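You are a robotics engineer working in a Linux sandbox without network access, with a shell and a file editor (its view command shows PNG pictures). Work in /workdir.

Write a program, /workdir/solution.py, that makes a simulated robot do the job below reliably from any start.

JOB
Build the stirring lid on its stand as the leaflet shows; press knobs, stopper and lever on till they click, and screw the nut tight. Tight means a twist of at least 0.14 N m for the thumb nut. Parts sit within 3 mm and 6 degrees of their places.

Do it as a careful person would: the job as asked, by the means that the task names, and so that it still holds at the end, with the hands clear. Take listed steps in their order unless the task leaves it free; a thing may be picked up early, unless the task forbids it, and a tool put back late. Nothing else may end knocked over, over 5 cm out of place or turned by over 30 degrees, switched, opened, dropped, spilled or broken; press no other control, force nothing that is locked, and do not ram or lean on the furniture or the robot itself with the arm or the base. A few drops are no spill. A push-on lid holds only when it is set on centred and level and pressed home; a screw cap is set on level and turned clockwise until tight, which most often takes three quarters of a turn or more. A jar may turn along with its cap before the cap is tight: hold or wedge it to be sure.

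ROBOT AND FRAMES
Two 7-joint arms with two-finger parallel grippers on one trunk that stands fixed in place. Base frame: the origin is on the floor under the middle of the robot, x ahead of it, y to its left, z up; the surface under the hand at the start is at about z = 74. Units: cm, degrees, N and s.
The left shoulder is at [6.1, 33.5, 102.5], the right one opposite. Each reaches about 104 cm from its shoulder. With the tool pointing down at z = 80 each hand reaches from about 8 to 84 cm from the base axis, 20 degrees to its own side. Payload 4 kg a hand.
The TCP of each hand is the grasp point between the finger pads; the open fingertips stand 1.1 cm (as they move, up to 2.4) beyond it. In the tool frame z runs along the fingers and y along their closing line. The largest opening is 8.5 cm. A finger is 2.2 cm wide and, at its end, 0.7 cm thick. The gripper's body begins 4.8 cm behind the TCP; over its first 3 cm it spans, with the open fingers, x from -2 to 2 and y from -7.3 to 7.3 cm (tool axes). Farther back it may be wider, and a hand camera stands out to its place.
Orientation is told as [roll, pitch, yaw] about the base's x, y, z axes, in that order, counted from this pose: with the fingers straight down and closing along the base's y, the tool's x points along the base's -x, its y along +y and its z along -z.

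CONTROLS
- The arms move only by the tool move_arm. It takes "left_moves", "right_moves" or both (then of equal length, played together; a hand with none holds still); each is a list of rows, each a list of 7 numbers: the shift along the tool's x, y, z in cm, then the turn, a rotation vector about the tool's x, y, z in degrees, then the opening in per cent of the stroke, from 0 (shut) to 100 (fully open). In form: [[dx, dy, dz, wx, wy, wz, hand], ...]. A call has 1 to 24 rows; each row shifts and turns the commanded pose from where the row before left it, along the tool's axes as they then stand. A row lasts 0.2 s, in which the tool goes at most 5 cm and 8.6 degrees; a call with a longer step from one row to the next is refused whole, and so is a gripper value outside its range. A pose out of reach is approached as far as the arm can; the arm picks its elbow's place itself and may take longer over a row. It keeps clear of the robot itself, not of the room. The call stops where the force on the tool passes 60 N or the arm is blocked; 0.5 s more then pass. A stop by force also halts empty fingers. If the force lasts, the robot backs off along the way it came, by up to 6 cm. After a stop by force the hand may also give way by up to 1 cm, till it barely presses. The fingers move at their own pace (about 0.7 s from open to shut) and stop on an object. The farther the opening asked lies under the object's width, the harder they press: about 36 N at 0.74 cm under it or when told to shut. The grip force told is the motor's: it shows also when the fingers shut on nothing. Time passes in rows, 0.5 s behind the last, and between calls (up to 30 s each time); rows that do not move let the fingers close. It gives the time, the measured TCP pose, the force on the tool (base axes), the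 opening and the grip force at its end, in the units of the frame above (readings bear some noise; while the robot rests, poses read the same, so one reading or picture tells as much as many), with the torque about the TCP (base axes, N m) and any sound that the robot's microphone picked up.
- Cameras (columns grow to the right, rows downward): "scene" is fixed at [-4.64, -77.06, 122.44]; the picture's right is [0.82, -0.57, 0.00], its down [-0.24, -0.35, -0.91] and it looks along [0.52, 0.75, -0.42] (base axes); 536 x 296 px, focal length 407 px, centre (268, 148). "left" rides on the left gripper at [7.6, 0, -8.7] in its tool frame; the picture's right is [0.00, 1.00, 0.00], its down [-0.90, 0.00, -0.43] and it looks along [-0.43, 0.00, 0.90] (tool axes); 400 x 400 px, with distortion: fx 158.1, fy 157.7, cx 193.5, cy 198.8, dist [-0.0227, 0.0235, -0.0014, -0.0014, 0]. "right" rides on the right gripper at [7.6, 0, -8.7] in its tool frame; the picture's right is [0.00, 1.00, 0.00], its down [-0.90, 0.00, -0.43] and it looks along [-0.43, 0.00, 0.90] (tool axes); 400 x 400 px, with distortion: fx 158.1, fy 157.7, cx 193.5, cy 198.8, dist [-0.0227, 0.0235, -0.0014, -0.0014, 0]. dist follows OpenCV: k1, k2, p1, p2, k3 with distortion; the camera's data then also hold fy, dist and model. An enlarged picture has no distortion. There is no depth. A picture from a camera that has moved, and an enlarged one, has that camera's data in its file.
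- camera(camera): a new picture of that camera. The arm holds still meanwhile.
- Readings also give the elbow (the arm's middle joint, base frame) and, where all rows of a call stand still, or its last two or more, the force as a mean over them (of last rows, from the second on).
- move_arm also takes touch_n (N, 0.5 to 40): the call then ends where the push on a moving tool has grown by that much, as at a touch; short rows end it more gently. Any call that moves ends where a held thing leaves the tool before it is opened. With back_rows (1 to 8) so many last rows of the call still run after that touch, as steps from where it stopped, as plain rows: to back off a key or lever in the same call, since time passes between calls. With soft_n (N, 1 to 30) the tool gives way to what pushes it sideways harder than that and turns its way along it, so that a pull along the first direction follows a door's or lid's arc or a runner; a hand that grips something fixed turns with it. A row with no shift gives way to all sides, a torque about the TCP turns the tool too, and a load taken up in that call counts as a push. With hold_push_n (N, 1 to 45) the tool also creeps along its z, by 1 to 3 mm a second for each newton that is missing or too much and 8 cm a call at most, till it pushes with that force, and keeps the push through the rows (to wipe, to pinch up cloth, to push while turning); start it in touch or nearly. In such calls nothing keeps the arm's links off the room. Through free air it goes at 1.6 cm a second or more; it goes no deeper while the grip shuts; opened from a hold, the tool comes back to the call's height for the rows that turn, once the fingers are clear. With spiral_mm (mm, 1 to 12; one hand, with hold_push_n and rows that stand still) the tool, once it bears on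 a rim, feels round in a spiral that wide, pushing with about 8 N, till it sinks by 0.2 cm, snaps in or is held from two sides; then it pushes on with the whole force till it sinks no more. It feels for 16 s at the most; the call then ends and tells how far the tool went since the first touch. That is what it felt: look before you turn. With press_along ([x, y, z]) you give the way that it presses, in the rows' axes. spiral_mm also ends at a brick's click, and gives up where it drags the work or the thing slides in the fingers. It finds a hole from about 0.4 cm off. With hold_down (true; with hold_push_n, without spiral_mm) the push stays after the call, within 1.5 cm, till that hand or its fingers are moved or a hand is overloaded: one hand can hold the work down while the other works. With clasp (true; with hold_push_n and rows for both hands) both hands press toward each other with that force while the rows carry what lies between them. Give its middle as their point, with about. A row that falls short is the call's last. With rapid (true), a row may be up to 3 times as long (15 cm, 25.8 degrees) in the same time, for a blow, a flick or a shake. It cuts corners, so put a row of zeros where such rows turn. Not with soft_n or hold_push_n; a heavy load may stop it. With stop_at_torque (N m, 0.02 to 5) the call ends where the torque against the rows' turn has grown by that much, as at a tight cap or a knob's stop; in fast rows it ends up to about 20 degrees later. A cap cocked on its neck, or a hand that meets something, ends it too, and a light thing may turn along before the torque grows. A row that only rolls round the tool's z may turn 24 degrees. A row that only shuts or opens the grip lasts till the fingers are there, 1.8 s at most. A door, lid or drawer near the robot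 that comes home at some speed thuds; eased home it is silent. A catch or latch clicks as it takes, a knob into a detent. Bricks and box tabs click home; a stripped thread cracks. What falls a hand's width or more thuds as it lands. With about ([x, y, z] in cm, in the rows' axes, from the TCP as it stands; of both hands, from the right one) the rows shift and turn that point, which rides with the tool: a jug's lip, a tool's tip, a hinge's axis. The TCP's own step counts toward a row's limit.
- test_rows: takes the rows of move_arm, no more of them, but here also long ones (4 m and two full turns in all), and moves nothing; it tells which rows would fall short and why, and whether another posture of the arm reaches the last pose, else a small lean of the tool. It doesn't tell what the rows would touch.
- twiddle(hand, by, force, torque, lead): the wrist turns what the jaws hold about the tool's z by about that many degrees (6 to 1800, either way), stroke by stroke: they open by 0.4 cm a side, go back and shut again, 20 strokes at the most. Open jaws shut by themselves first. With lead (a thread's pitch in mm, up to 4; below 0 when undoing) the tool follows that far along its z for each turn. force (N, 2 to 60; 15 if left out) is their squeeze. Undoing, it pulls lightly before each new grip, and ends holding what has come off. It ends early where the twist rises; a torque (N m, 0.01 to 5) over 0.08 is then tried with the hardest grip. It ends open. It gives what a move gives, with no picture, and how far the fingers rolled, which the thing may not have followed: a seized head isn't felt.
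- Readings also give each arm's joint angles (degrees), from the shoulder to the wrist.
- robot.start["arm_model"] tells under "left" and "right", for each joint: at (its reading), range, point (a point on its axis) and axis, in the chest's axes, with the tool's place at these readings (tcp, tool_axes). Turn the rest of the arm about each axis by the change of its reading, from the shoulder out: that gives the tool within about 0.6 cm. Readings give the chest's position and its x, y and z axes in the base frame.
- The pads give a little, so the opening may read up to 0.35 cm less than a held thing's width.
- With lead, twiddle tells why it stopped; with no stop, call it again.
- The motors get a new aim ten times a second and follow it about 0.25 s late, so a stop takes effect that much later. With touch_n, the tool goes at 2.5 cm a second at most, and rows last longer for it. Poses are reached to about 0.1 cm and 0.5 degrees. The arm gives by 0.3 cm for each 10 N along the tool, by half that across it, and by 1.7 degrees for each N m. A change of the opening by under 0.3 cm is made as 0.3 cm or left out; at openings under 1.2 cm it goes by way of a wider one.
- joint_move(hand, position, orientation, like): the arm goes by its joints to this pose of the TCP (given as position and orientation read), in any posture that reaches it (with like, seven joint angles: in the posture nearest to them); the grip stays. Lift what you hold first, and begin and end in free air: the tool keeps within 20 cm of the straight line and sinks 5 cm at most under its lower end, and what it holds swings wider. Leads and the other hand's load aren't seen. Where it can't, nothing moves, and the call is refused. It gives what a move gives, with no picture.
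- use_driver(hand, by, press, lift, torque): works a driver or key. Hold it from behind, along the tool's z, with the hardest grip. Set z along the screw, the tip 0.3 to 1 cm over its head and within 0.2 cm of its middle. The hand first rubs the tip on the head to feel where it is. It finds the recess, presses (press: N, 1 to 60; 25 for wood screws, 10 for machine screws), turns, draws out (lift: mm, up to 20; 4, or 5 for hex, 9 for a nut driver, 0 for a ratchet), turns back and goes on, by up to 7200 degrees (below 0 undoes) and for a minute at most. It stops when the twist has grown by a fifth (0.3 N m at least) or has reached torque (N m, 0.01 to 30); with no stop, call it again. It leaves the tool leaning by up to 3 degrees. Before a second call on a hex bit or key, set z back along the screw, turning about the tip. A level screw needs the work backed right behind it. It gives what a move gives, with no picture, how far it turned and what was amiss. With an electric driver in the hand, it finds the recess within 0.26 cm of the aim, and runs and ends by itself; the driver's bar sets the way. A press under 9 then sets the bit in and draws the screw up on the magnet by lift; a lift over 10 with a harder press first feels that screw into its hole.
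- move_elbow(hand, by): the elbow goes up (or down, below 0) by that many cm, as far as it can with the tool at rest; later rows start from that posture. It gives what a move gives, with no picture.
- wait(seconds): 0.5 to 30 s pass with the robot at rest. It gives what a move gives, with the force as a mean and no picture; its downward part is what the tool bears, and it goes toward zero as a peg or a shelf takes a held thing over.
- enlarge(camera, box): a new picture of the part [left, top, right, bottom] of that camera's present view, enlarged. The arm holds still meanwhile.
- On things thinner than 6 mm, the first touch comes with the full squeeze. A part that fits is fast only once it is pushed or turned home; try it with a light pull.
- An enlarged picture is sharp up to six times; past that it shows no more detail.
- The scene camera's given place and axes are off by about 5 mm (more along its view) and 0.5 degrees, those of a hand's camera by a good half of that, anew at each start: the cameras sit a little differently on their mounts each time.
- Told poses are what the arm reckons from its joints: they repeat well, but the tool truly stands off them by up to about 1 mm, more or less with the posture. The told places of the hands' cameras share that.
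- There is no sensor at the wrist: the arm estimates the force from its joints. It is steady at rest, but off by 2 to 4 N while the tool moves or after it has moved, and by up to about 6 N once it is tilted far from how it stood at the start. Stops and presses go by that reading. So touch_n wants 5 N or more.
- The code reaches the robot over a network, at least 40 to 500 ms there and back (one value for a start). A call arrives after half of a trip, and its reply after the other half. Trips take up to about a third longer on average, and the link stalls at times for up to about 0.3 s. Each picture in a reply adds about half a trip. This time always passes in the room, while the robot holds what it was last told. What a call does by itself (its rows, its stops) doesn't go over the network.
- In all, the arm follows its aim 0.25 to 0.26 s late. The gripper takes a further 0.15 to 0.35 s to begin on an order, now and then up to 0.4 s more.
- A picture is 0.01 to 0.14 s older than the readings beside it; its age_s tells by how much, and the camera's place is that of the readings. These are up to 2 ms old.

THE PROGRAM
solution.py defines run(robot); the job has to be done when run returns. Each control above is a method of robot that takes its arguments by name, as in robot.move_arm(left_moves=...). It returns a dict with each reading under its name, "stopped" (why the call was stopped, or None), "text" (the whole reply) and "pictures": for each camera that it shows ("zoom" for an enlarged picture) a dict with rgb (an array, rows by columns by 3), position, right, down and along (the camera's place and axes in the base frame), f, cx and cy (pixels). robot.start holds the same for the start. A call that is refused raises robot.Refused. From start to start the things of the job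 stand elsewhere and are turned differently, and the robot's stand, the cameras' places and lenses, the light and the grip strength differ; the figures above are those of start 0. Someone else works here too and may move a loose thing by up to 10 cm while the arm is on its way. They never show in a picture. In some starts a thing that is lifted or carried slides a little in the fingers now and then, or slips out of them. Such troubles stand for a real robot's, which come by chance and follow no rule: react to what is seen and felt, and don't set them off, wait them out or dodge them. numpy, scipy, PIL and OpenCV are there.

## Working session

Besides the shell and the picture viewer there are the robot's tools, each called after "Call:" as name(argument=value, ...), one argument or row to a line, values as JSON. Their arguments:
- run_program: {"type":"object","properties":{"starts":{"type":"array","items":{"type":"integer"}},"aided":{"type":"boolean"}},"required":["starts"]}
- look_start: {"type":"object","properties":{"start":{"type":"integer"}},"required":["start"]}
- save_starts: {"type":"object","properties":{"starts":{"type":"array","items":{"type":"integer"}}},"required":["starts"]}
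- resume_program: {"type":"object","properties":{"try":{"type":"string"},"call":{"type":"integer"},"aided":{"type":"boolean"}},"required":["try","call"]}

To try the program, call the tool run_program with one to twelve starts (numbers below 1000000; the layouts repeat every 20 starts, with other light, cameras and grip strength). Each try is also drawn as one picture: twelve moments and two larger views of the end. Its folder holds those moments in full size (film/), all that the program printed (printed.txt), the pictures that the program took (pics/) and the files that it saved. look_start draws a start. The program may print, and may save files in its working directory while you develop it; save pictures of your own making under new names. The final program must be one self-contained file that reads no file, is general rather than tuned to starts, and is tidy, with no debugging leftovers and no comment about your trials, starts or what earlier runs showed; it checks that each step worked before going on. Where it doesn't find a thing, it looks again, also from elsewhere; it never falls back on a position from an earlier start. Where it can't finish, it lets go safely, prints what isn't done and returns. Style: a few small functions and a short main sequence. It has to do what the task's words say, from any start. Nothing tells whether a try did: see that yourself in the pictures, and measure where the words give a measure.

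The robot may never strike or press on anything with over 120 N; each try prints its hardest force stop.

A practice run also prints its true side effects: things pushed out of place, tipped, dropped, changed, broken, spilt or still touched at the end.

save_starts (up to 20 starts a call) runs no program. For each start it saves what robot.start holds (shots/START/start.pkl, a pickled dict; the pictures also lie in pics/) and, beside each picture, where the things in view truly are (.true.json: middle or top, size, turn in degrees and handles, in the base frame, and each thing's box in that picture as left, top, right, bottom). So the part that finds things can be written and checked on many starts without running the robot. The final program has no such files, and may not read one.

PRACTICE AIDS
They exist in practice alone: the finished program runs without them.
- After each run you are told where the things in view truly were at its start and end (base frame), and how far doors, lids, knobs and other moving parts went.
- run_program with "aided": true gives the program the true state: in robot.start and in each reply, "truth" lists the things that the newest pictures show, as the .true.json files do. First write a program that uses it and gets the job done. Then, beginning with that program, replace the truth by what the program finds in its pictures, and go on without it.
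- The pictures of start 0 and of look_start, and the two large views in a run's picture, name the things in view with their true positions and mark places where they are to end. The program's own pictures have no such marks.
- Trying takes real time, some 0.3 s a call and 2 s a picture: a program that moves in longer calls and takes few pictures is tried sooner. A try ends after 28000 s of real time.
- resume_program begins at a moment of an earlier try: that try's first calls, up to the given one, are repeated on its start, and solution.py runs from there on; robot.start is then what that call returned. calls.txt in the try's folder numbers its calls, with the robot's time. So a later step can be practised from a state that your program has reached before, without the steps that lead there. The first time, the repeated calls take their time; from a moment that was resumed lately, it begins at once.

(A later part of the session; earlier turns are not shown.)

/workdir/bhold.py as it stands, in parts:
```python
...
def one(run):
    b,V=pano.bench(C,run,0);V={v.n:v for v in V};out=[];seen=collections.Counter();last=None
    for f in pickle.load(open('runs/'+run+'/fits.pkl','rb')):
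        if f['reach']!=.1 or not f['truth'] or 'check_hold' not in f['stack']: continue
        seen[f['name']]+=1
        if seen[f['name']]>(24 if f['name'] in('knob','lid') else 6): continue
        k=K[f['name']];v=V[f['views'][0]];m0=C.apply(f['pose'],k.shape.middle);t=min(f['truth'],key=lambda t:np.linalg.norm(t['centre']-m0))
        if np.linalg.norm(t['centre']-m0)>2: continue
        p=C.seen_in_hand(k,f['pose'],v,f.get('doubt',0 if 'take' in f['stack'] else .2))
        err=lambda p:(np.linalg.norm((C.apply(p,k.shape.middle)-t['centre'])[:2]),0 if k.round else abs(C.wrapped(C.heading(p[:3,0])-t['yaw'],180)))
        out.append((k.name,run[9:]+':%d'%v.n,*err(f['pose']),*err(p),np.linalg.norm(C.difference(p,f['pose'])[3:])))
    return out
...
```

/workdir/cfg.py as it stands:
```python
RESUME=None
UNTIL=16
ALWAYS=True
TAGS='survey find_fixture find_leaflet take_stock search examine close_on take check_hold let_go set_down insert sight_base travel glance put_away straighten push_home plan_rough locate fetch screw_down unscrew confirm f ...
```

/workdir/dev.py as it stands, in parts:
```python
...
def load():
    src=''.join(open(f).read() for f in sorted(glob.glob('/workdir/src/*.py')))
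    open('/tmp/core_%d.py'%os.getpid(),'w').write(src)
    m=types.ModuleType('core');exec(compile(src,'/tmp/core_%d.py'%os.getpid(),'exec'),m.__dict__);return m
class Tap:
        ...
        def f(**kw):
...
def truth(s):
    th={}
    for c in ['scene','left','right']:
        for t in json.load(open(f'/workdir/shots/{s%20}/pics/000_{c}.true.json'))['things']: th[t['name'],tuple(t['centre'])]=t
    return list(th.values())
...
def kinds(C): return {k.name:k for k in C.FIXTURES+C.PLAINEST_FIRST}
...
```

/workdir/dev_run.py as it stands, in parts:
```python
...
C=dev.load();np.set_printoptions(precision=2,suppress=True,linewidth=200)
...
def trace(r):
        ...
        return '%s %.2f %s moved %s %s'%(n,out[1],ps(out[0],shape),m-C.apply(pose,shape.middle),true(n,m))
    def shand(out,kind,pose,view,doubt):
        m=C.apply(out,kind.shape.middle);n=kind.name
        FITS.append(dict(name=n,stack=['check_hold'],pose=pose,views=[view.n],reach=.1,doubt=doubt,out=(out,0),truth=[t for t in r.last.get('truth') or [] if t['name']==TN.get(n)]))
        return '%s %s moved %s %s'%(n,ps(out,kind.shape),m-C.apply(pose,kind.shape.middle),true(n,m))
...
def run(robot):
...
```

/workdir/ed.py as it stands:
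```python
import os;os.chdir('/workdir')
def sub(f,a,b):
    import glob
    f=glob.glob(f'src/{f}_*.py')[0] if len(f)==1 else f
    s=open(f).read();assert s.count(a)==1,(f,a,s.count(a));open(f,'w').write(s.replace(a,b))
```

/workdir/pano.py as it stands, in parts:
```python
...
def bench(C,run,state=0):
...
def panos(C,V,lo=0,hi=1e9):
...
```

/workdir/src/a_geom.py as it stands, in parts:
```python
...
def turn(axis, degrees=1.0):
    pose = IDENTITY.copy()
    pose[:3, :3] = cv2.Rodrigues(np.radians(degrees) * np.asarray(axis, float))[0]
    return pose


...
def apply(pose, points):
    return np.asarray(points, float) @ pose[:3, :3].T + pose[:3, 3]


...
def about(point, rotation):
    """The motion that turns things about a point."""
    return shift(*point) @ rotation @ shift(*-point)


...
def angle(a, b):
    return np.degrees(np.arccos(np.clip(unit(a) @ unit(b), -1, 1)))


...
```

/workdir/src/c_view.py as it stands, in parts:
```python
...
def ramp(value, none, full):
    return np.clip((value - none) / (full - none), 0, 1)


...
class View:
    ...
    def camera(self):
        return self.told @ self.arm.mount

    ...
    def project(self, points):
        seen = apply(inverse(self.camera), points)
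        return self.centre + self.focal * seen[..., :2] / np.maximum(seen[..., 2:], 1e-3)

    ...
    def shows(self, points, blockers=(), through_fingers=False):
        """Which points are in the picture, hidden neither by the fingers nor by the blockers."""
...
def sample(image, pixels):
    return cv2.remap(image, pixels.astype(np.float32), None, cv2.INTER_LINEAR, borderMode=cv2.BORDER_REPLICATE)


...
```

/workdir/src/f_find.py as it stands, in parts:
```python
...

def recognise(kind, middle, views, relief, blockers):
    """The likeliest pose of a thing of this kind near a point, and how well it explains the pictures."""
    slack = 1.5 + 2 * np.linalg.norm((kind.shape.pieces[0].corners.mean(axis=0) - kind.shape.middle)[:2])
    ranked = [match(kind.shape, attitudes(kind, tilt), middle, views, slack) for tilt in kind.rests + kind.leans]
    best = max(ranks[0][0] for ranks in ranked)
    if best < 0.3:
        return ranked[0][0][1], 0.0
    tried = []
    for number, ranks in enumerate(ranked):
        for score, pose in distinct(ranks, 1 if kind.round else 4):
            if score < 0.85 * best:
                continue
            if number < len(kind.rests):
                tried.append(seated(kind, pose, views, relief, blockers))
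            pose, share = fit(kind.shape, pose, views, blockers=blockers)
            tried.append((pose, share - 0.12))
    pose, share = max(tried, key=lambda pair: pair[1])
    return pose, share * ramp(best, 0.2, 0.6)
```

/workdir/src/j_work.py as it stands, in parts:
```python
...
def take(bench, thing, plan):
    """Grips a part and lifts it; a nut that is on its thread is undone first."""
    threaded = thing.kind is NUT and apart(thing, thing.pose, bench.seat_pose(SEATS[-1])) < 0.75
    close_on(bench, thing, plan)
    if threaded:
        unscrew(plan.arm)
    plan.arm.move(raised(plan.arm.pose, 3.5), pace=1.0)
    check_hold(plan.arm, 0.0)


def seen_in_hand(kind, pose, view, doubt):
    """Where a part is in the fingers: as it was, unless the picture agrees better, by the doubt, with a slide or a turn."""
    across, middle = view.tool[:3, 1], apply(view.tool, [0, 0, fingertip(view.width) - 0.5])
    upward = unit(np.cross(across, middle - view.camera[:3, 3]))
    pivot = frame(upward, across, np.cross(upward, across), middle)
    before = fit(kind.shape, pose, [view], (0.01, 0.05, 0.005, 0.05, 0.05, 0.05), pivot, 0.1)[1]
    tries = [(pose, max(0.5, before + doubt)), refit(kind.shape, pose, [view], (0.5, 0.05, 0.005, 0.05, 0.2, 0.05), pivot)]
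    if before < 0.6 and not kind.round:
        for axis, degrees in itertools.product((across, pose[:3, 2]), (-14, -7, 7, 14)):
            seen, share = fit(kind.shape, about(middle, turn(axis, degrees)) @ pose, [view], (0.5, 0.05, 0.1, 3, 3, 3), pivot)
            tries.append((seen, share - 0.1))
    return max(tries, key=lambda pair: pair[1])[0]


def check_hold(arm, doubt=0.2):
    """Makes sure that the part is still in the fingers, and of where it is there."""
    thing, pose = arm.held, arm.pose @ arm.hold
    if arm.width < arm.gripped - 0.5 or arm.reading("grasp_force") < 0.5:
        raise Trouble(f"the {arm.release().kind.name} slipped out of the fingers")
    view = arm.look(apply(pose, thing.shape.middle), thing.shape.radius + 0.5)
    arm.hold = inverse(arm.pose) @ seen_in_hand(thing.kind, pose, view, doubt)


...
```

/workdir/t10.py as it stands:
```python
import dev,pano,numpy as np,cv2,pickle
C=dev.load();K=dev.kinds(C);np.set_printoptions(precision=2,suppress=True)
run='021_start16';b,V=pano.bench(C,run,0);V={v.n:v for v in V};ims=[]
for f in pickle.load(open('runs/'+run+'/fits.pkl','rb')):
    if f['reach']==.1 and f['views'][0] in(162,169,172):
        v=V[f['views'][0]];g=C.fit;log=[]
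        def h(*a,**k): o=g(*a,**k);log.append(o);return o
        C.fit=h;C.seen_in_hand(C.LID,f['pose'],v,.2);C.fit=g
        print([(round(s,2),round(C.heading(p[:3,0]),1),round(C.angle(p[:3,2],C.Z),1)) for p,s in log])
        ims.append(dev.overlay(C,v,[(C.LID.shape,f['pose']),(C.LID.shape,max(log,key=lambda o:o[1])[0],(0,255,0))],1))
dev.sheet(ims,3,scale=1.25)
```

View /workdir/v/a.png

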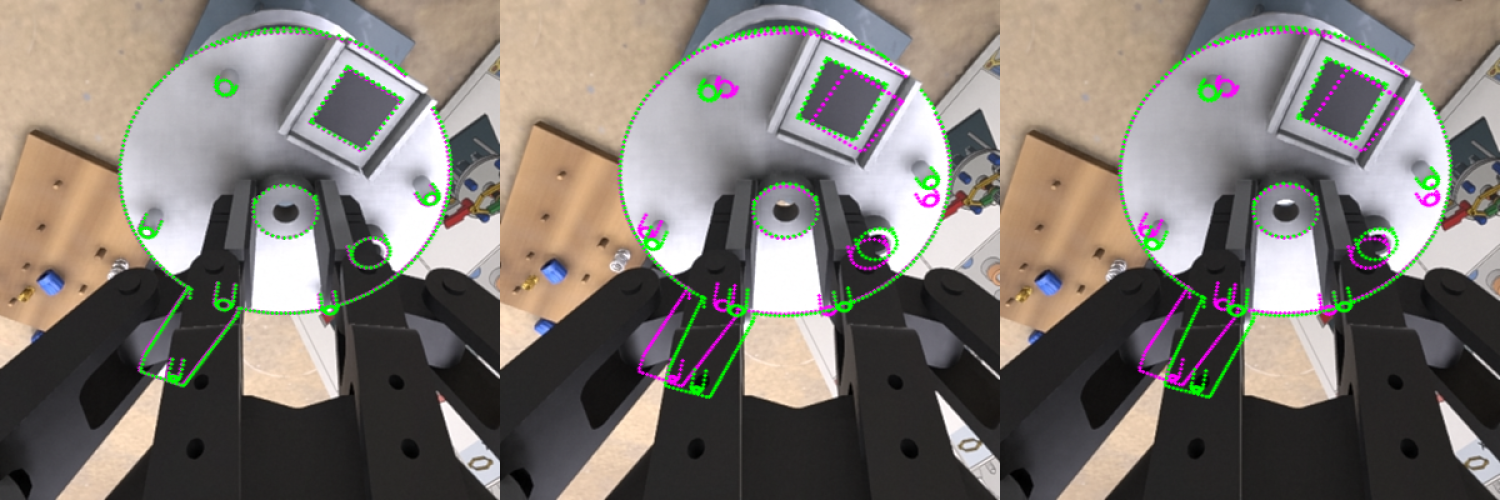

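```bash
cd /workdir && python3 - <<'E'
from ed import sub
sub('j','''def seen_in_hand(kind, pose, view, doubt):
    """Where a part is in the fingers: as it was, unless the picture agrees better, by the doubt, with a slide or a turn."""''','''def seen_in_hand(kind, pose, view):
    """Where a part is in the fingers: as it was, unless the picture agrees clearly better with a slide or a turn."""''')
sub('j',"max(0.5, before + doubt)","max(0.45, before + 0.15)")
sub('j','''            seen, share = fit(kind.shape, about(middle, turn(axis, degrees)) @ pose, [view], (0.5, 0.05, 0.1, 3, 3, 3), pivot)
            tries.append((seen, share - 0.1))
''','''            tries.append(fit(kind.shape, about(middle, turn(axis, degrees)) @ pose, [view], (0.5, 0.05, 0.1, 3, 3, 3), pivot))
''')
sub('j',"def check_hold(arm, doubt=0.2):","def check_hold(arm):");sub('j',"pose, view, doubt)\n\n","pose, view)\n\n");sub('j',"check_hold(plan.arm, 0.0)","check_hold(plan.arm)")
sub('dev_run.py',"pose,view,doubt):","pose,view):");sub('dev_run.py',"doubt=doubt,","")
sub('bhold.py',",f.get('doubt',0 if 'take' in f['stack'] else .2))",")")
E
cat > tex.py <<'E'
import dev,pano,numpy as np,cv2,glob,sys,pickle,collections,multiprocessing as mp
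cv2.setNumThreads(1);C=dev.load();K=dev.kinds(C)
def tex(v,m,r=.42):
    g=np.arange(-r,r+.01,.06);P=np.stack(np.meshgrid(g,g,0),-1)[:,:,0]
    L=np.log(C.sample(v.smooth,v.project(m+P@v.camera[:3,:3].T)).sum(2)+10)
    return L.std(),(L-cv2.GaussianBlur(L,(0,0),2)).std()
def one(run):
    b,V=pano.bench(C,run,0);P=pano.panos(C,V,0,125)[3:5];out=[]
    for kind,views in(('pano',[[p] for p in P]),('exam',[[v] for v in V if v.tag=='examine'])):
        for (v,) in views:
            for t in v.truth or []:
                if t['name'] in('vent stopper','long spring'):
                    m=np.array(t['centre']);px=v.project(m)
                    if m[2]<80 and v.shows(m[None])[0] and (kind=='pano' or np.linalg.norm(px-200)<60): out.append((kind,t['name'],*tex(v,m),run[9:]+':%d'%v.n))
    if not out: return out
    T={t['name']:t for t in dev.truth(int(run.split('start')[1]))}
    for v in P:
        for n in('vent stopper','long spring'):
            if n in T and v.shows(np.array([T[n]['centre']]))[0]: out.append(('pano',n,*tex(v,np.array(T[n]['centre'])),run[9:]+':%d'%v.n))
    return out
if __name__=='__main__':
    with mp.Pool(2) as p: R=sum(p.map(one,sorted(r[5:-12] for r in glob.glob('runs/02[01]*/state_0.pkl'))),[])
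    for k in sorted({r[:2] for r in R}):
        a=np.array([r[2:4] for r in R if r[:2]==k]);print(k,len(a),*[np.percentile(a[:,i],[0,3,10,50,90,97,100]).round(3) for i in(0,1)])
E
OMP_NUM_THREADS=1 timeout 570 python3 tex.py;OMP_NUM_THREADS=1 timeout 570 python3 bhold.py 021
```

```text
('exam', 'long spring') 150 [0.16  0.171 0.18  0.265 0.342 0.36  0.409] [0.125 0.132 0.14  0.216 0.294 0.301 0.317]
('exam', 'vent stopper') 125 [0.01  0.026 0.063 0.188 0.32  0.339 0.367] [0.006 0.015 0.025 0.065 0.087 0.118 0.138]
('pano', 'long spring') 72 [0.141 0.207 0.23  0.54  0.631 0.655 0.655] [0.087 0.094 0.115 0.234 0.291 0.31  0.314]
('pano', 'vent stopper') 72 [0.005 0.009 0.017 0.107 0.296 0.345 0.366] [0.003 0.007 0.011 0.032 0.083 0.099 0.116]
drive bar     21 before 0.09/0.17 y0.7 after 0.09/0.17 y0.7
knob          208 before 0.08/0.25 y0.0 after 0.08/0.25 y0.0
lever         33 before 0.08/0.13 y1.5 after 0.08/0.13 y1.5
lid           44 before 0.11/0.35 y7.3 after 0.06/0.16 y0.9 | 10:153 0.28>0.02 y7>0 r8 | 10:156 0.32>0.06 y7>0 r8 | 16:169 0.35>0.04 y7>0 r7 | 16:172 0.25>0.09 y7>0 r7 | 16:179 0.33>0.02 y7>0 r7 | 16:182 0.27>0.07 y7>0 r7 | 16:189 0.35>0.03 y7>1 r7
link frame    21 before 0.05/0.11 y0.7 after 0.05/0.11 y0.7
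long spring   24 before 0.06/0.13 y0.0 after 0.06/0.13 y0.0
paddle        30 before 0.06/0.14 y1.1 after 0.06/0.14 y1.1
seal          25 before 0.08/0.19 y0.0 after 0.08/0.19 y0.0
short spring  27 before 0.08/0.13 y0.0 after 0.08/0.13 y0.0
shutter       27 before 0.09/0.20 y0.7 after 0.09/0.20 y0.7
stopper       47 before 0.06/0.16 y0.0 after 0.07/0.29 y0.0 | 14:895 0.02>0.29 y0>0 r0
thumb nut     27 before 0.07/0.12 y0.0 after 0.07/0.12 y0.0
washer        21 before 0.08/0.18 y0.0 after 0.08/0.18 y0.0
```

```bash
cd /workdir && python3 - <<'E'
from ed import sub
sub('f','''def recognise(''','''def stripes(views, point):
    """How much fine texture the pictures show at a point, which tells a steel coil from a white stopper."""
    ticks = np.arange(-0.42, 0.43, 0.06)
    grid = np.stack(np.meshgrid(ticks, ticks, 0), axis=-1)[:, :, 0]
    shades = [np.log(sample(view.smooth, view.project(point + grid @ view.camera[:3, :3].T)).sum(axis=2) + 10) for view in views]
    return np.mean([np.std(shade - cv2.GaussianBlur(shade, (0, 0), 2)) for shade in shades])


def recognise(''')
sub('f','''    return pose, share * ramp(best''','''    if kind in (STOPPER, LONG_SPRING):
        share *= ramp(stripes(views, apply(pose, kind.shape.middle)), 0.18 if kind is STOPPER else 0.05, 0.11)
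    return pose, share * ramp(best''')
E
sed -i "s/021_start16/021_start14/; s/in(162,169,172)/in(895,898,889)/; s/C.LID/C.STOPPER/g; s/,v,.2)/,v)/" t10.py; python3 t10.py
cat > conf.py <<'E'
import dev,numpy as np,glob,pickle,collections
C=dev.load();K=dev.kinds(C);S=collections.defaultdict(list)
import sys
for r in sorted(glob.glob('runs/'+sys.argv[1]+'*/fits.pkl')):
    for f in pickle.load(open(r,'rb')):
        if 'confirm' in f['stack'] and 'sight_base' not in f['stack']:
            k=K[f['name']];p,s=f['out'];S[f['name'],len(f['views'])>1].append((s,np.linalg.norm(C.apply(p,k.shape.middle)-C.apply(f['pose'],k.shape.middle)),C.angle(p[:3,2],C.Z)))
for n in sorted({k for k,_ in S}):
    o=[]
    for m in(False,True):
        a=np.array(S[n,m])
        if len(a): o.append('s%s d%s t%.1f'%(np.sort(a[:,0])[[0,min(1,len(a)-1),len(a)//2]].round(2),np.sort(a[:,1])[-2:].round(2),a[:,2].max()))
    print(n.ljust(13),*o,sep=' | ')
E
python3 conf.py 021
```

```text
[(0.34, np.float64(149.8), np.float64(0.2)), (0.36, np.float64(149.8), np.float64(0.2)), (0.59, np.float64(149.8), np.float64(0.2))]
drive bar     | s[0.93 0.94 0.95] d[0.08 0.11] t0.0 | s[0.82 0.83 0.85] d[0.11 0.11] t1.9
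lid           | s[0.35 0.78 0.84] d[0.09 0.1 ] t0.0 | s[0.53 0.8  0.82] d[0.17 0.47] t3.1
link frame    | s[0.56 0.77 0.84] d[0.08 0.13] t0.0 | s[0.88 0.88 0.88] d[0.19 0.22] t1.0
long spring   | s[0.37 0.43 0.46] d[0.1  0.11] t0.0 | s[0.4  0.45 0.47] d[0.25 0.28] t4.2
paddle        | s[0.48 0.5  0.67] d[0.06 0.1 ] t0.0 | s[0.61 0.63 0.65] d[0.09 0.13] t0.3
seal          | s[0.95 0.96 0.97] d[0.06 0.06] t0.0 | s[0.93 0.93 0.94] d[0.1  0.12] t0.2
short spring  | s[0.86 0.87 1.  ] d[0.12 0.13] t0.0 | s[0.9  0.9  0.96] d[0.14 0.15] t1.2
shutter       | s[0.63 0.64 0.69] d[0.05 0.07] t0.0 | s[0.56 0.57 0.63] d[0.29 0.33] t4.5
thumb nut     | s[0.68 0.7  0.74] d[0.09 0.09] t0.0 | s[0.81 0.82 0.84] d[0.15 0.19] t2.3
washer        | s[0.79 0.8  0.99] d[0.08 0.1 ] t0.0 | s[0.9  0.9  0.95] d[0.11 0.16] t0.4
```

View /workdir/v/a.png

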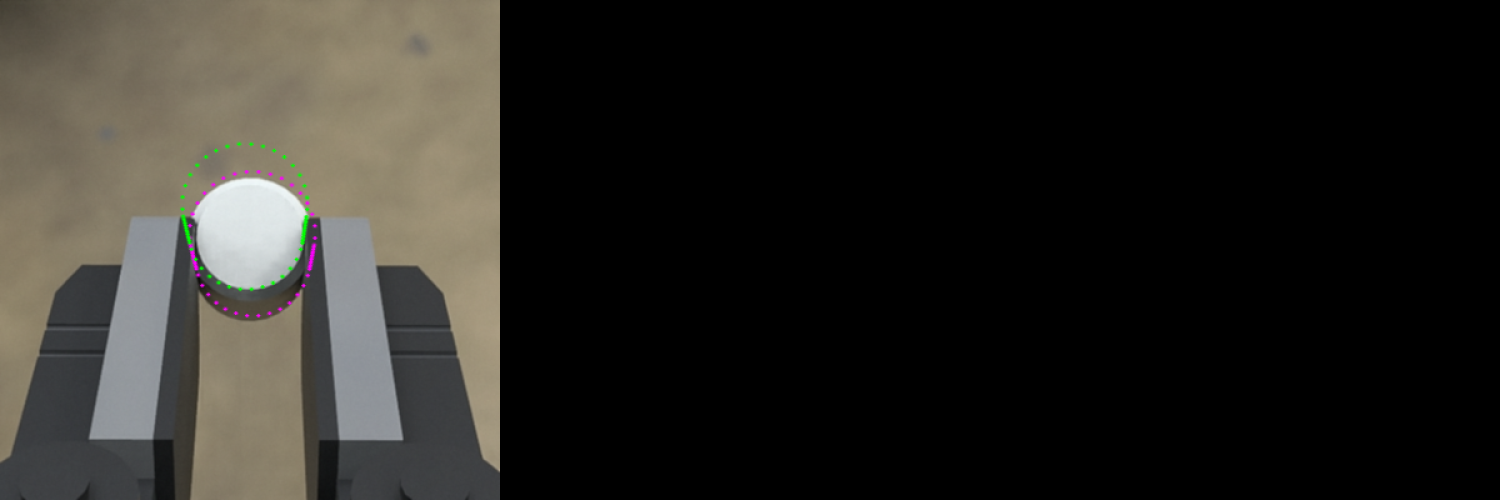

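```bash
cd /workdir && ls && wc -l src/*.py && cat solution.py && cat cfg.py && cat dev_run.py && cat dev.py
```

```text
__pycache__
bak
bhold.py
boards.pkl
bsurvey.py
cal.py
cfg.py
col.py
col2.py
collect.py
collect2.py
conf.py
dev.py
dev_run.py
ed.py
ev.py
hole.py
hole2.py
hole3.py
lib0.py
lidm.py
meas.py
mkpanos.py
mounts.pkl
pan
pano.py
pics
pics.py
runs
shots
show.py
solution.py
src
start0
stats.py
stitch.py
t1.py
t10.py
t2.py
t3.py
t4.py
t5.py
t6.py
t7.py
t8.py
t9.py
tex.py
truths.py
v
wrist.py
  105 src/a_geom.py
  124 src/b_shape.py
  216 src/c_view.py
  182 src/d_arm.py
  189 src/e_parts.py
   97 src/f_find.py
  146 src/g_move.py
  232 src/h_survey.py
  140 src/i_plan.py
  337 src/j_work.py
 1768 total
import sys; sys.path.insert(0,'/workdir')
from dev_run import run
RESUME=None
UNTIL=16
ALWAYS=True
TAGS='survey find_fixture find_leaflet take_stock search examine close_on take check_hold let_go set_down insert sight_base travel glance put_away straighten push_home plan_rough locate fetch screw_down unscrew confirm fasten restock recover'.split()
"""dev harness: traces, state snapshots; config in cfg.py (RESUME=(run, seat index), UNTIL)"""
import dev,numpy as np,os,pickle,time,functools,traceback,cfg
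C=dev.load();np.set_printoptions(precision=2,suppress=True,linewidth=200)
K=dev.kinds(C);SH={id(k.shape):n for n,k in K.items()};TN={getattr(C,v).name:k for k,v in dev.NAMES.items()}
def ps(T,shape=None):
    m=T[:3,3] if shape is None else C.apply(T,shape.middle)
    return '%s t%.1f y%.1f'%(m,C.angle(T[:3,2],C.Z),C.heading(T[:3,0]))
def desc(p):
    if not p: return None
    a,b=p.start.part@p.grasp,p.end.part@p.grasp
    return '%s %.1f w%.1f pick(%.1f tilt %.0f yaw %.0f o%.1f) place(%.1f tilt %.0f yaw %.0f o%.1f) end tilt %.0f'%(p.arm.side[0],p.cost,p.width,p.start.cost,C.angle(a[:3,2],-C.Z),C.heading(-a[:3,0]),p.start.opening,p.end.cost,C.angle(b[:3,2],-C.Z),C.heading(-b[:3,0]),p.end.opening,C.angle(p.end.part[:3,2],C.Z))
def save(b,r,name):
    D=dict(n=r.n,table=b.table,readings={k:v for k,v in b.arms[0].readings.items() if k.startswith(('left_','right_'))},model={k:r.start[k] for k in('arm_model','chest position')},
      arms=[{k:v for k,v in vars(a).items() if k in('opening','mount','skew','balance','shunned')} for a in b.arms],things=[(t.kind.name,{k:v for k,v in vars(t).items() if k not in('kind','shape')}) for t in b.things])
    pickle.dump(D,open(f'state_{name}.pkl','wb'));print('STATE',name,'call',r.n,'cpu %.0f'%time.process_time(),file=r.log,flush=True)
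def restore(r,path):
    D=pickle.load(open(path,'rb'));r.start={**r.start,**D['readings'],**D['model']};r.last.update(r.start);b=C.Bench(r);r.n=D['n'];b.table=D['table'];b.unseen=0.
    for a,d in zip(b.arms,D['arms']): vars(a).update(d)
    for n,d in D['things']: t=C.Thing(K[n]);vars(t).update(d);b.things.append(t)
    return b
FITS=[];C.ALWAYS=getattr(cfg,'ALWAYS',False)
def trace(r):
    stack=[];init=C.View.__init__
    def vinit(v,*a): init(v,*a);v.n=r.n
    C.View.__init__=vinit
    def true(name,m):
        T=[t for t in r.last.get('truth') or [] if t['name']==TN.get(name)]
        if not T: return ''
        t=min(T,key=lambda t:np.linalg.norm(t['centre']-m));return 'ERR %s true t%d y%d'%(m-t['centre'],t['tilt'],t['yaw'])
    def wrap(name,show=None):
        f=getattr(C,name,None)
        if f is None: return
        def g(*a,**k):
            stack.append(name);old=r.tag
            if not show: r.tag=name
            try: out=f(*a,**k)
            except C.Trouble as e:
                if not getattr(e,'told',0): print('   TROUBLE',name,e,file=r.log,flush=True);e.told=1
                raise
            finally: stack.pop();r.tag=old
            if show:
                s=show(out,*a,**k)
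                if s is not None: print('  ',name,s,file=r.log,flush=True)
            return out
        setattr(C,name,g)
    def sfit(out,shape,pose,views,*a,**k):
        if {'recognise','find_fixture','find_leaflet','take_stock','refit','restock','seen_in_hand'}&set(stack) or stack[-1:]==['straighten']: return None
        n=SH.get(id(shape),'?');m=C.apply(out[0],shape.middle)
        FITS.append(dict(name=n,stack=list(stack),pose=pose,views=[v.n for v in views],args=a,reach=k.get('reach'),out=out,blockers=[(SH[id(s)],p) for s,p in k.get('blockers',())],truth=[t for t in r.last.get('truth') or [] if t['name']==TN.get(n)]))
        if k.get('reach')==.1: return 'stay %.2f'%out[1]
        return '%s %.2f %s moved %s %s'%(n,out[1],ps(out[0],shape),m-C.apply(pose,shape.middle),true(n,m))
    def shand(out,kind,pose,view):
        m=C.apply(out,kind.shape.middle);n=kind.name
        FITS.append(dict(name=n,stack=['check_hold'],pose=pose,views=[view.n],reach=.1,out=(out,0),truth=[t for t in r.last.get('truth') or [] if t['name']==TN.get(n)]))
        return '%s %s moved %s %s'%(n,ps(out,kind.shape),m-C.apply(pose,kind.shape.middle),true(n,m))
    wrap('seen_in_hand',shand);wrap('fit',sfit);wrap('refit',sfit)
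    wrap('recognise',lambda out,kind,*a,**k:None if out[1]<.25 and 'survey' in stack else '%s %.2f %s %s'%(kind.name,out[1],ps(out[0],kind.shape),true(kind.name,C.apply(out[0],kind.shape.middle))))
    wrap('plan_move',lambda out,*a,**k:desc(out));wrap('lower',lambda out,*a,**k:'%.2f'%out);wrap('hole_shows',lambda out,*a,**k:'%.2f'%out)
    for n in cfg.TAGS: wrap(n)
    call=C.Arm.call;was={}
    def g(a,name,**k):
        out=call(a,name,**k)
        if not a.held or name=='twiddle': was.pop(a.side,None)
        elif out.get('truth'):
            m=C.apply(a.pose@a.hold,a.held.shape.middle);T=[t for t in out['truth'] if t['name']==TN[a.held.kind.name]]
            if not T: return out
            t=min(T,key=lambda t:np.linalg.norm(t['centre']-m));p=C.apply(C.inverse(a.pose),t['centre']);tilt=t['tilt']-C.angle((a.pose@a.hold)[:3,2],C.Z)
            q=was.setdefault(a.side,(p,tilt))
            if np.linalg.norm(p-q[0])>.2 or abs(tilt-q[1])>3.5:
                print('   SLIDE',a.held.kind.name,'tool',p-q[0],'world',a.pose[:3,:3]@(p-q[0]),'tilt %.0f true t%d y%d w%.2f'%(tilt-q[1],t['tilt'],t['yaw'],a.width),file=r.log,flush=True);was[a.side]=(p,tilt)
        return out
    C.Arm.call=g
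def run(robot):
    r=dev.Tap(robot);trace(r)
    try:
        if cfg.RESUME: b=restore(r,'/workdir/runs/%s/state_%d.pkl'%cfg.RESUME);first=cfg.RESUME[1]
        else: b=C.Bench(r);C.survey(b);first=0
        if getattr(cfg,'EXP',None): return cfg.EXP(C,b,r)
        for i in range(first,cfg.UNTIL):
            save(b,r,i);print('=====',i,C.SEATS[i].kind.name,file=r.log)
            C.build(b,C.SEATS[i:i+1])
        save(b,r,cfg.UNTIL)
        for a in b.arms: C.park(b,a)
    except C.Trouble as e: print('trouble',e)
    except Exception: print(traceback.format_exc()[-600:])
    finally: r.save();pickle.dump(FITS,open('fits.pkl','wb'));print('cpu %.0f'%time.process_time(),file=r.log)
"""development helpers (not part of the solution)"""
import glob,json,pickle,time,os,sys,types
import numpy as np,cv2
def load():
    src=''.join(open(f).read() for f in sorted(glob.glob('/workdir/src/*.py')))
    open('/tmp/core_%d.py'%os.getpid(),'w').write(src)
    m=types.ModuleType('core');exec(compile(src,'/tmp/core_%d.py'%os.getpid(),'exec'),m.__dict__);return m
class Tap:
    """logs every call; keeps what is needed to rebuild the views"""
    def __init__(s,robot,n0=0):
        s._r=robot;s.start=robot.start;s.Refused=robot.Refused;s.n=n0;s.tag='';s.log=open('calls.log','w');s.more=open('more.log','w');s.meta=[];s.last=dict(robot.start)
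    def __getattr__(s,name):
        def f(**kw):
            t=time.time();s.n+=1
            short={k:(v if not k.endswith('moves') else (len(v),np.round(np.sum(v,0)[:6],2).tolist(),round(v[-1][6],1))) for k,v in kw.items()}
            short=' '.join(f'{k[0] if k.endswith("moves") else k}={v}' for k,v in short.items() if k not in('position','orientation','like')).replace(', ',',')
            try: r=getattr(s._r,name)(**kw)
            except s.Refused as e:
                print(s.n,s.tag,name,short,'REFUSED',e,file=s.log,flush=True);raise
            s.last.update(r)
            side=kw.get('hand') or kw.get('camera') or ('left' if 'left_moves' in kw else 'right')
            if name in('enlarge','camera'):
                s.meta.append(dict(n=s.n,tag=s.tag,side=side,read={k:v for k,v in s.last.items() if k.startswith(side+'_')},truth=r.get('truth')))
                print(s.n,s.tag,name,short,'%.1fs'%(time.time()-t),file=s.log,flush=True)
            else:
                extra=[l for l in r['text'].split('\n') if not l.startswith(('left_','right_','time','chest','stopped')) and 'joints allow' not in l]
                print(s.n,s.tag,name,short,'->',*[str(r.get(side+'_'+k)).replace(', ',',') for k in('position','orientation','force','gripper_width')],r['stopped'] or '',*extra,file=s.log,flush=True)
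                print(s.n,r.get('time'),'%.1fs'%(time.time()-t),*[r.get(side+'_'+k) for k in('moment','grasp_force','joint angles')],file=s.more,flush=True)
            return r
        return f
    def save(s):
        pickle.dump(s.meta,open('meta.pkl','wb'))
class FakeArm:
    def __init__(s,side): s.side=side;s.mount=np.eye(4);s.skew=np.eye(4);s.balance=np.ones(3)
def views(C,run,arms=None):
    """rebuilds the views of a run: list of views with .tag and .n"""
    arms=arms or {k:FakeArm(k) for k in('left','right')};out=[]
    M=pickle.load(open(run+'/meta.pkl','rb'))
    F=sorted(glob.glob(run+'/pics/*_zoom.json'),key=lambda f:int(os.path.basename(f).split('_')[0]))[-len(M):]
    for m,f in zip(M,F):
        f=[f]
        if m['side']=='scene': continue
        p=json.load(open(f[0]));p['rgb']=cv2.imread(f[0][:-4]+'png')[...,::-1].copy()
        a=arms[m['side']];r=m['read'];T=np.eye(4)
        T[:3,:3]=C.Rotation.from_euler('xyz',r[a.side+'_orientation'],degrees=True).as_matrix()
        a.told=C.placed(T@C.DOWN,r[a.side+'_position']);a.width=r[a.side+'_gripper_width']
        v=C.View(p,a);v.tag=m['tag'];v.n=m['n'];v.truth=m.get('truth');out.append(v)
    return out,arms
def truth(s):
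    th={}
    for c in ['scene','left','right']:
        for t in json.load(open(f'/workdir/shots/{s%20}/pics/000_{c}.true.json'))['things']: th[t['name'],tuple(t['centre'])]=t
    return list(th.values())
def sheet(ims,cols,name='a',scale=1.0):
    ims=list(ims)
    while len(ims)%cols: ims.append(np.zeros_like(ims[0]))
    im=np.vstack([np.hstack(ims[i:i+cols]) for i in range(0,len(ims),cols)])
    if scale!=1: im=cv2.resize(im,None,fx=scale,fy=scale,interpolation=cv2.INTER_AREA)
    cv2.imwrite(f'/workdir/v/{name}.png',im[...,::-1] if im.ndim==3 else im)
def overlay(C,view,items,zoom=2,crop=None,allEdges=False,gamma=1.0):
    """items: (shape,pose[,colour]); crop=(world point, radius cm) -> 400x400 tile"""
    if crop is None: x0,y0,size=0,0,view.rgb.shape[1];out=size*zoom
    else:
        c=view.project(np.array(crop[0],float));r=crop[1]*view.scale(np.array(crop[0],float));x0,y0,size=c[0]-r,c[1]-r,2*r;out=200*zoom
    k=out/size
    im=cv2.warpAffine(view.rgb,np.array([[k,0,-x0*k],[0,k,-y0*k]]),(out,out),flags=cv2.INTER_CUBIC)
    if gamma!=1: im=(255*(im/255.)**gamma).astype('u1')
    for it in items:
        shape,pose=it[:2];col=it[2] if len(it)>2 else (255,0,255)
        eye=C.apply(C.inverse(pose),view.camera[:3,3])
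        if allEdges:
            f=(shape.faces*C.unit(shape.points-eye)[:,None]).sum(2)<0
            i=np.flatnonzero((f[:,0]!=f[:,1])|(f.all(1)&((shape.faces[:,0]*shape.faces[:,1]).sum(1)<.85)))
            i=i[shape.entries(eye,shape.points[i]).min(1)>.998]
        else: i=shape.outline(eye)[0]
        for p in (view.project(C.apply(pose,shape.points[i]))-[x0,y0])*k:
            if abs(p).max()<1e4: cv2.circle(im,(int(p[0]*8),int(p[1]*8)),7,col,-1,cv2.LINE_AA,3)
    return im
def rectify(C,view,pose,xs,ys,res=40,grid=True):
    """the picture seen on the plane z=0 of pose"""
    u,v=np.meshgrid(np.arange(xs[0],xs[1],1/res),np.arange(ys[1],ys[0],-1/res))
    im=cv2.remap(view.rgb,view.project(C.apply(pose,np.stack([u,v,0*u],-1))).astype('f4'),None,cv2.INTER_CUBIC)
    if grid:
        for x in range(int(np.ceil(xs[0])),int(xs[1])+1):
            for y in range(int(np.ceil(ys[0])),int(ys[1])+1):
                cv2.circle(im,(int(round((x-xs[0])*res)),int(round((ys[1]-y)*res))),1+(x%5==0 and y%5==0),(255,0,255),-1)
    return im
def bundle(C,make,p0,instances,arms=(),spans=(.4,.25,.15,.08,.06),psig=.3,spacing=.15,verbose=True,creases=True,sheen=0):
    """make(p)->pieces; instances: [pose,views,spread]; refines p, poses and the arms' mounts"""
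    p=np.array(p0,float);n=len(p);ni=len(instances)
    x=np.r_[p,np.zeros(6*ni),np.concatenate([C.difference(np.eye(4),a.mount) for a in arms]) if arms else []]
    x0=np.r_[p,np.zeros(6*ni+6*len(arms))]
    sig=np.r_[np.full(n,1.)*psig,np.concatenate([i[2] for i in instances]),np.tile([.25,.25,.4,.3,.3,.3],len(arms))]
    base=[i[0].copy() for i in instances]
    def state(x):
        for k,a in enumerate(arms): a.mount=C.stepped(np.eye(4),x[n+6*ni+6*k:][:6])
        return [C.stepped(C.placed(np.eye(4),b[:3,3]),x[n+6*k:][:6])@C.placed(b,[0,0,0]) for k,b in enumerate(base)]
    from scipy.spatial import cKDTree
    for span in spans:
        pieces=make(x[:n]);S=C.Shape(pieces,spacing,creases,sheen)
        counts=np.maximum(np.round(np.linalg.norm(np.vstack([q.edges for q in pieces])[:,1],axis=1)/spacing),1).astype(int)*(np.repeat(S.colours,[len(q.edges) for q in pieces])!='')
        al=np.concatenate([(np.arange(c)+.5)/max(c,1) for c in counts]);ei=np.repeat(np.arange(len(counts)),counts)
        def pts(p):
            e=np.vstack([q.edges for q in make(p)])[ei];return e[:,0]+al[:,None]*e[:,1]
        P0=S.points;dP=np.array([(pts(x[:n]+.01*w)-P0)/.01 for w in np.eye(n)]).reshape(n,len(P0),3);pl=x[:n].copy();tree=cKDTree(P0)
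        poses=state(x);obs=[]
        for k,i in enumerate(instances):
            for v in i[1]:
                q,pix,nor,st=C.find_edges(S,poses[k],v,span,i[3](v) if len(i)>3 else ())
                if len(q): obs.append((k,v,tree.query(q)[1],pix,nor,st*min(1,60/len(q)),np.full(len(q),max(.6*span*v.scale(poses[k][:3,3]),1))))
        def res(x):
            poses=state(x);P=P0+np.tensordot(x[:n]-pl,dP,1)
            return np.concatenate([((v.project(C.apply(poses[k],P[i]))-pix)*nor).sum(1) for k,v,i,pix,nor,_,_ in obs])
        w=np.concatenate([o[5] for o in obs]);tol=np.concatenate([o[6] for o in obs])
        x=x0+C.settle(lambda s:res(x0+s),w,tol,x-x0,sig)
    r=res(x)
    for i,T in zip(instances,state(x)): i[0]=T
    if verbose: print('inliers %.2f rms %.2f'%(np.average(abs(r)<1.5*tol,weights=w),np.sqrt(np.average(np.minimum(r*r,4),weights=w))),'p',np.round(x[:n],3).tolist())
    return x[:n]
RUNS={0:'008_start0',**{s:f'009_start{s}' for s in(1,2,4,7,11,13,14,16)}}
def getrun(C,s):
    V,arms=views(C,'/workdir/runs/'+RUNS[s])
    if os.path.exists('/workdir/mounts.pkl'):
        M=pickle.load(open('/workdir/mounts.pkl','rb'))
        for k,a in arms.items():
            if (s,k) in M: a.mount,a.balance=M[s,k]
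    return V,arms
NAMES={'clamp knob':'KNOB','vent stopper':'STOPPER','spout shutter':'SHUTTER','short spring':'SHORT_SPRING','thumb lever':'LEVER','shaft seal':'SEAL','long spring':'LONG_SPRING','link frame':'LINK','thrust washer':'WASHER','drive bar':'BAR','thumb nut':'NUT','pouring lid':'LID','stirring paddle':'PADDLE'}
def kinds(C): return {k.name:k for k in C.FIXTURES+C.PLAINEST_FIRST}
def fakebench(C,s=0):
    st=pickle.load(open(f'/workdir/shots/{s%20}/start.pkl','rb'))
    return C.Bench(types.SimpleNamespace(start=st))
def loadpano(C,run):
    D=pickle.load(open(run+'/pano.pkl','rb'));b=fakebench(C,int(run.split('start')[-1]));A={a.side:a for a in b.arms};V=[]
    for k,a in A.items(): a.mount,a.balance=D['arms'][k]
    for rgb,told,f,c,tool,w,side in D['views']:
        v=C.View(dict(rgb=rgb,right=told[:3,0],down=told[:3,1],along=told[:3,2],position=told[:3,3],f=f,cx=c[0],cy=c[1]),A[side]);v.told_tool,v.width=tool,w;V.append(v)
    b.things=[C.Thing(kinds(C)[n],p) for n,p in D['things']];b.table=b.one(C.STAND).pose[2,3]
    return b,V
```

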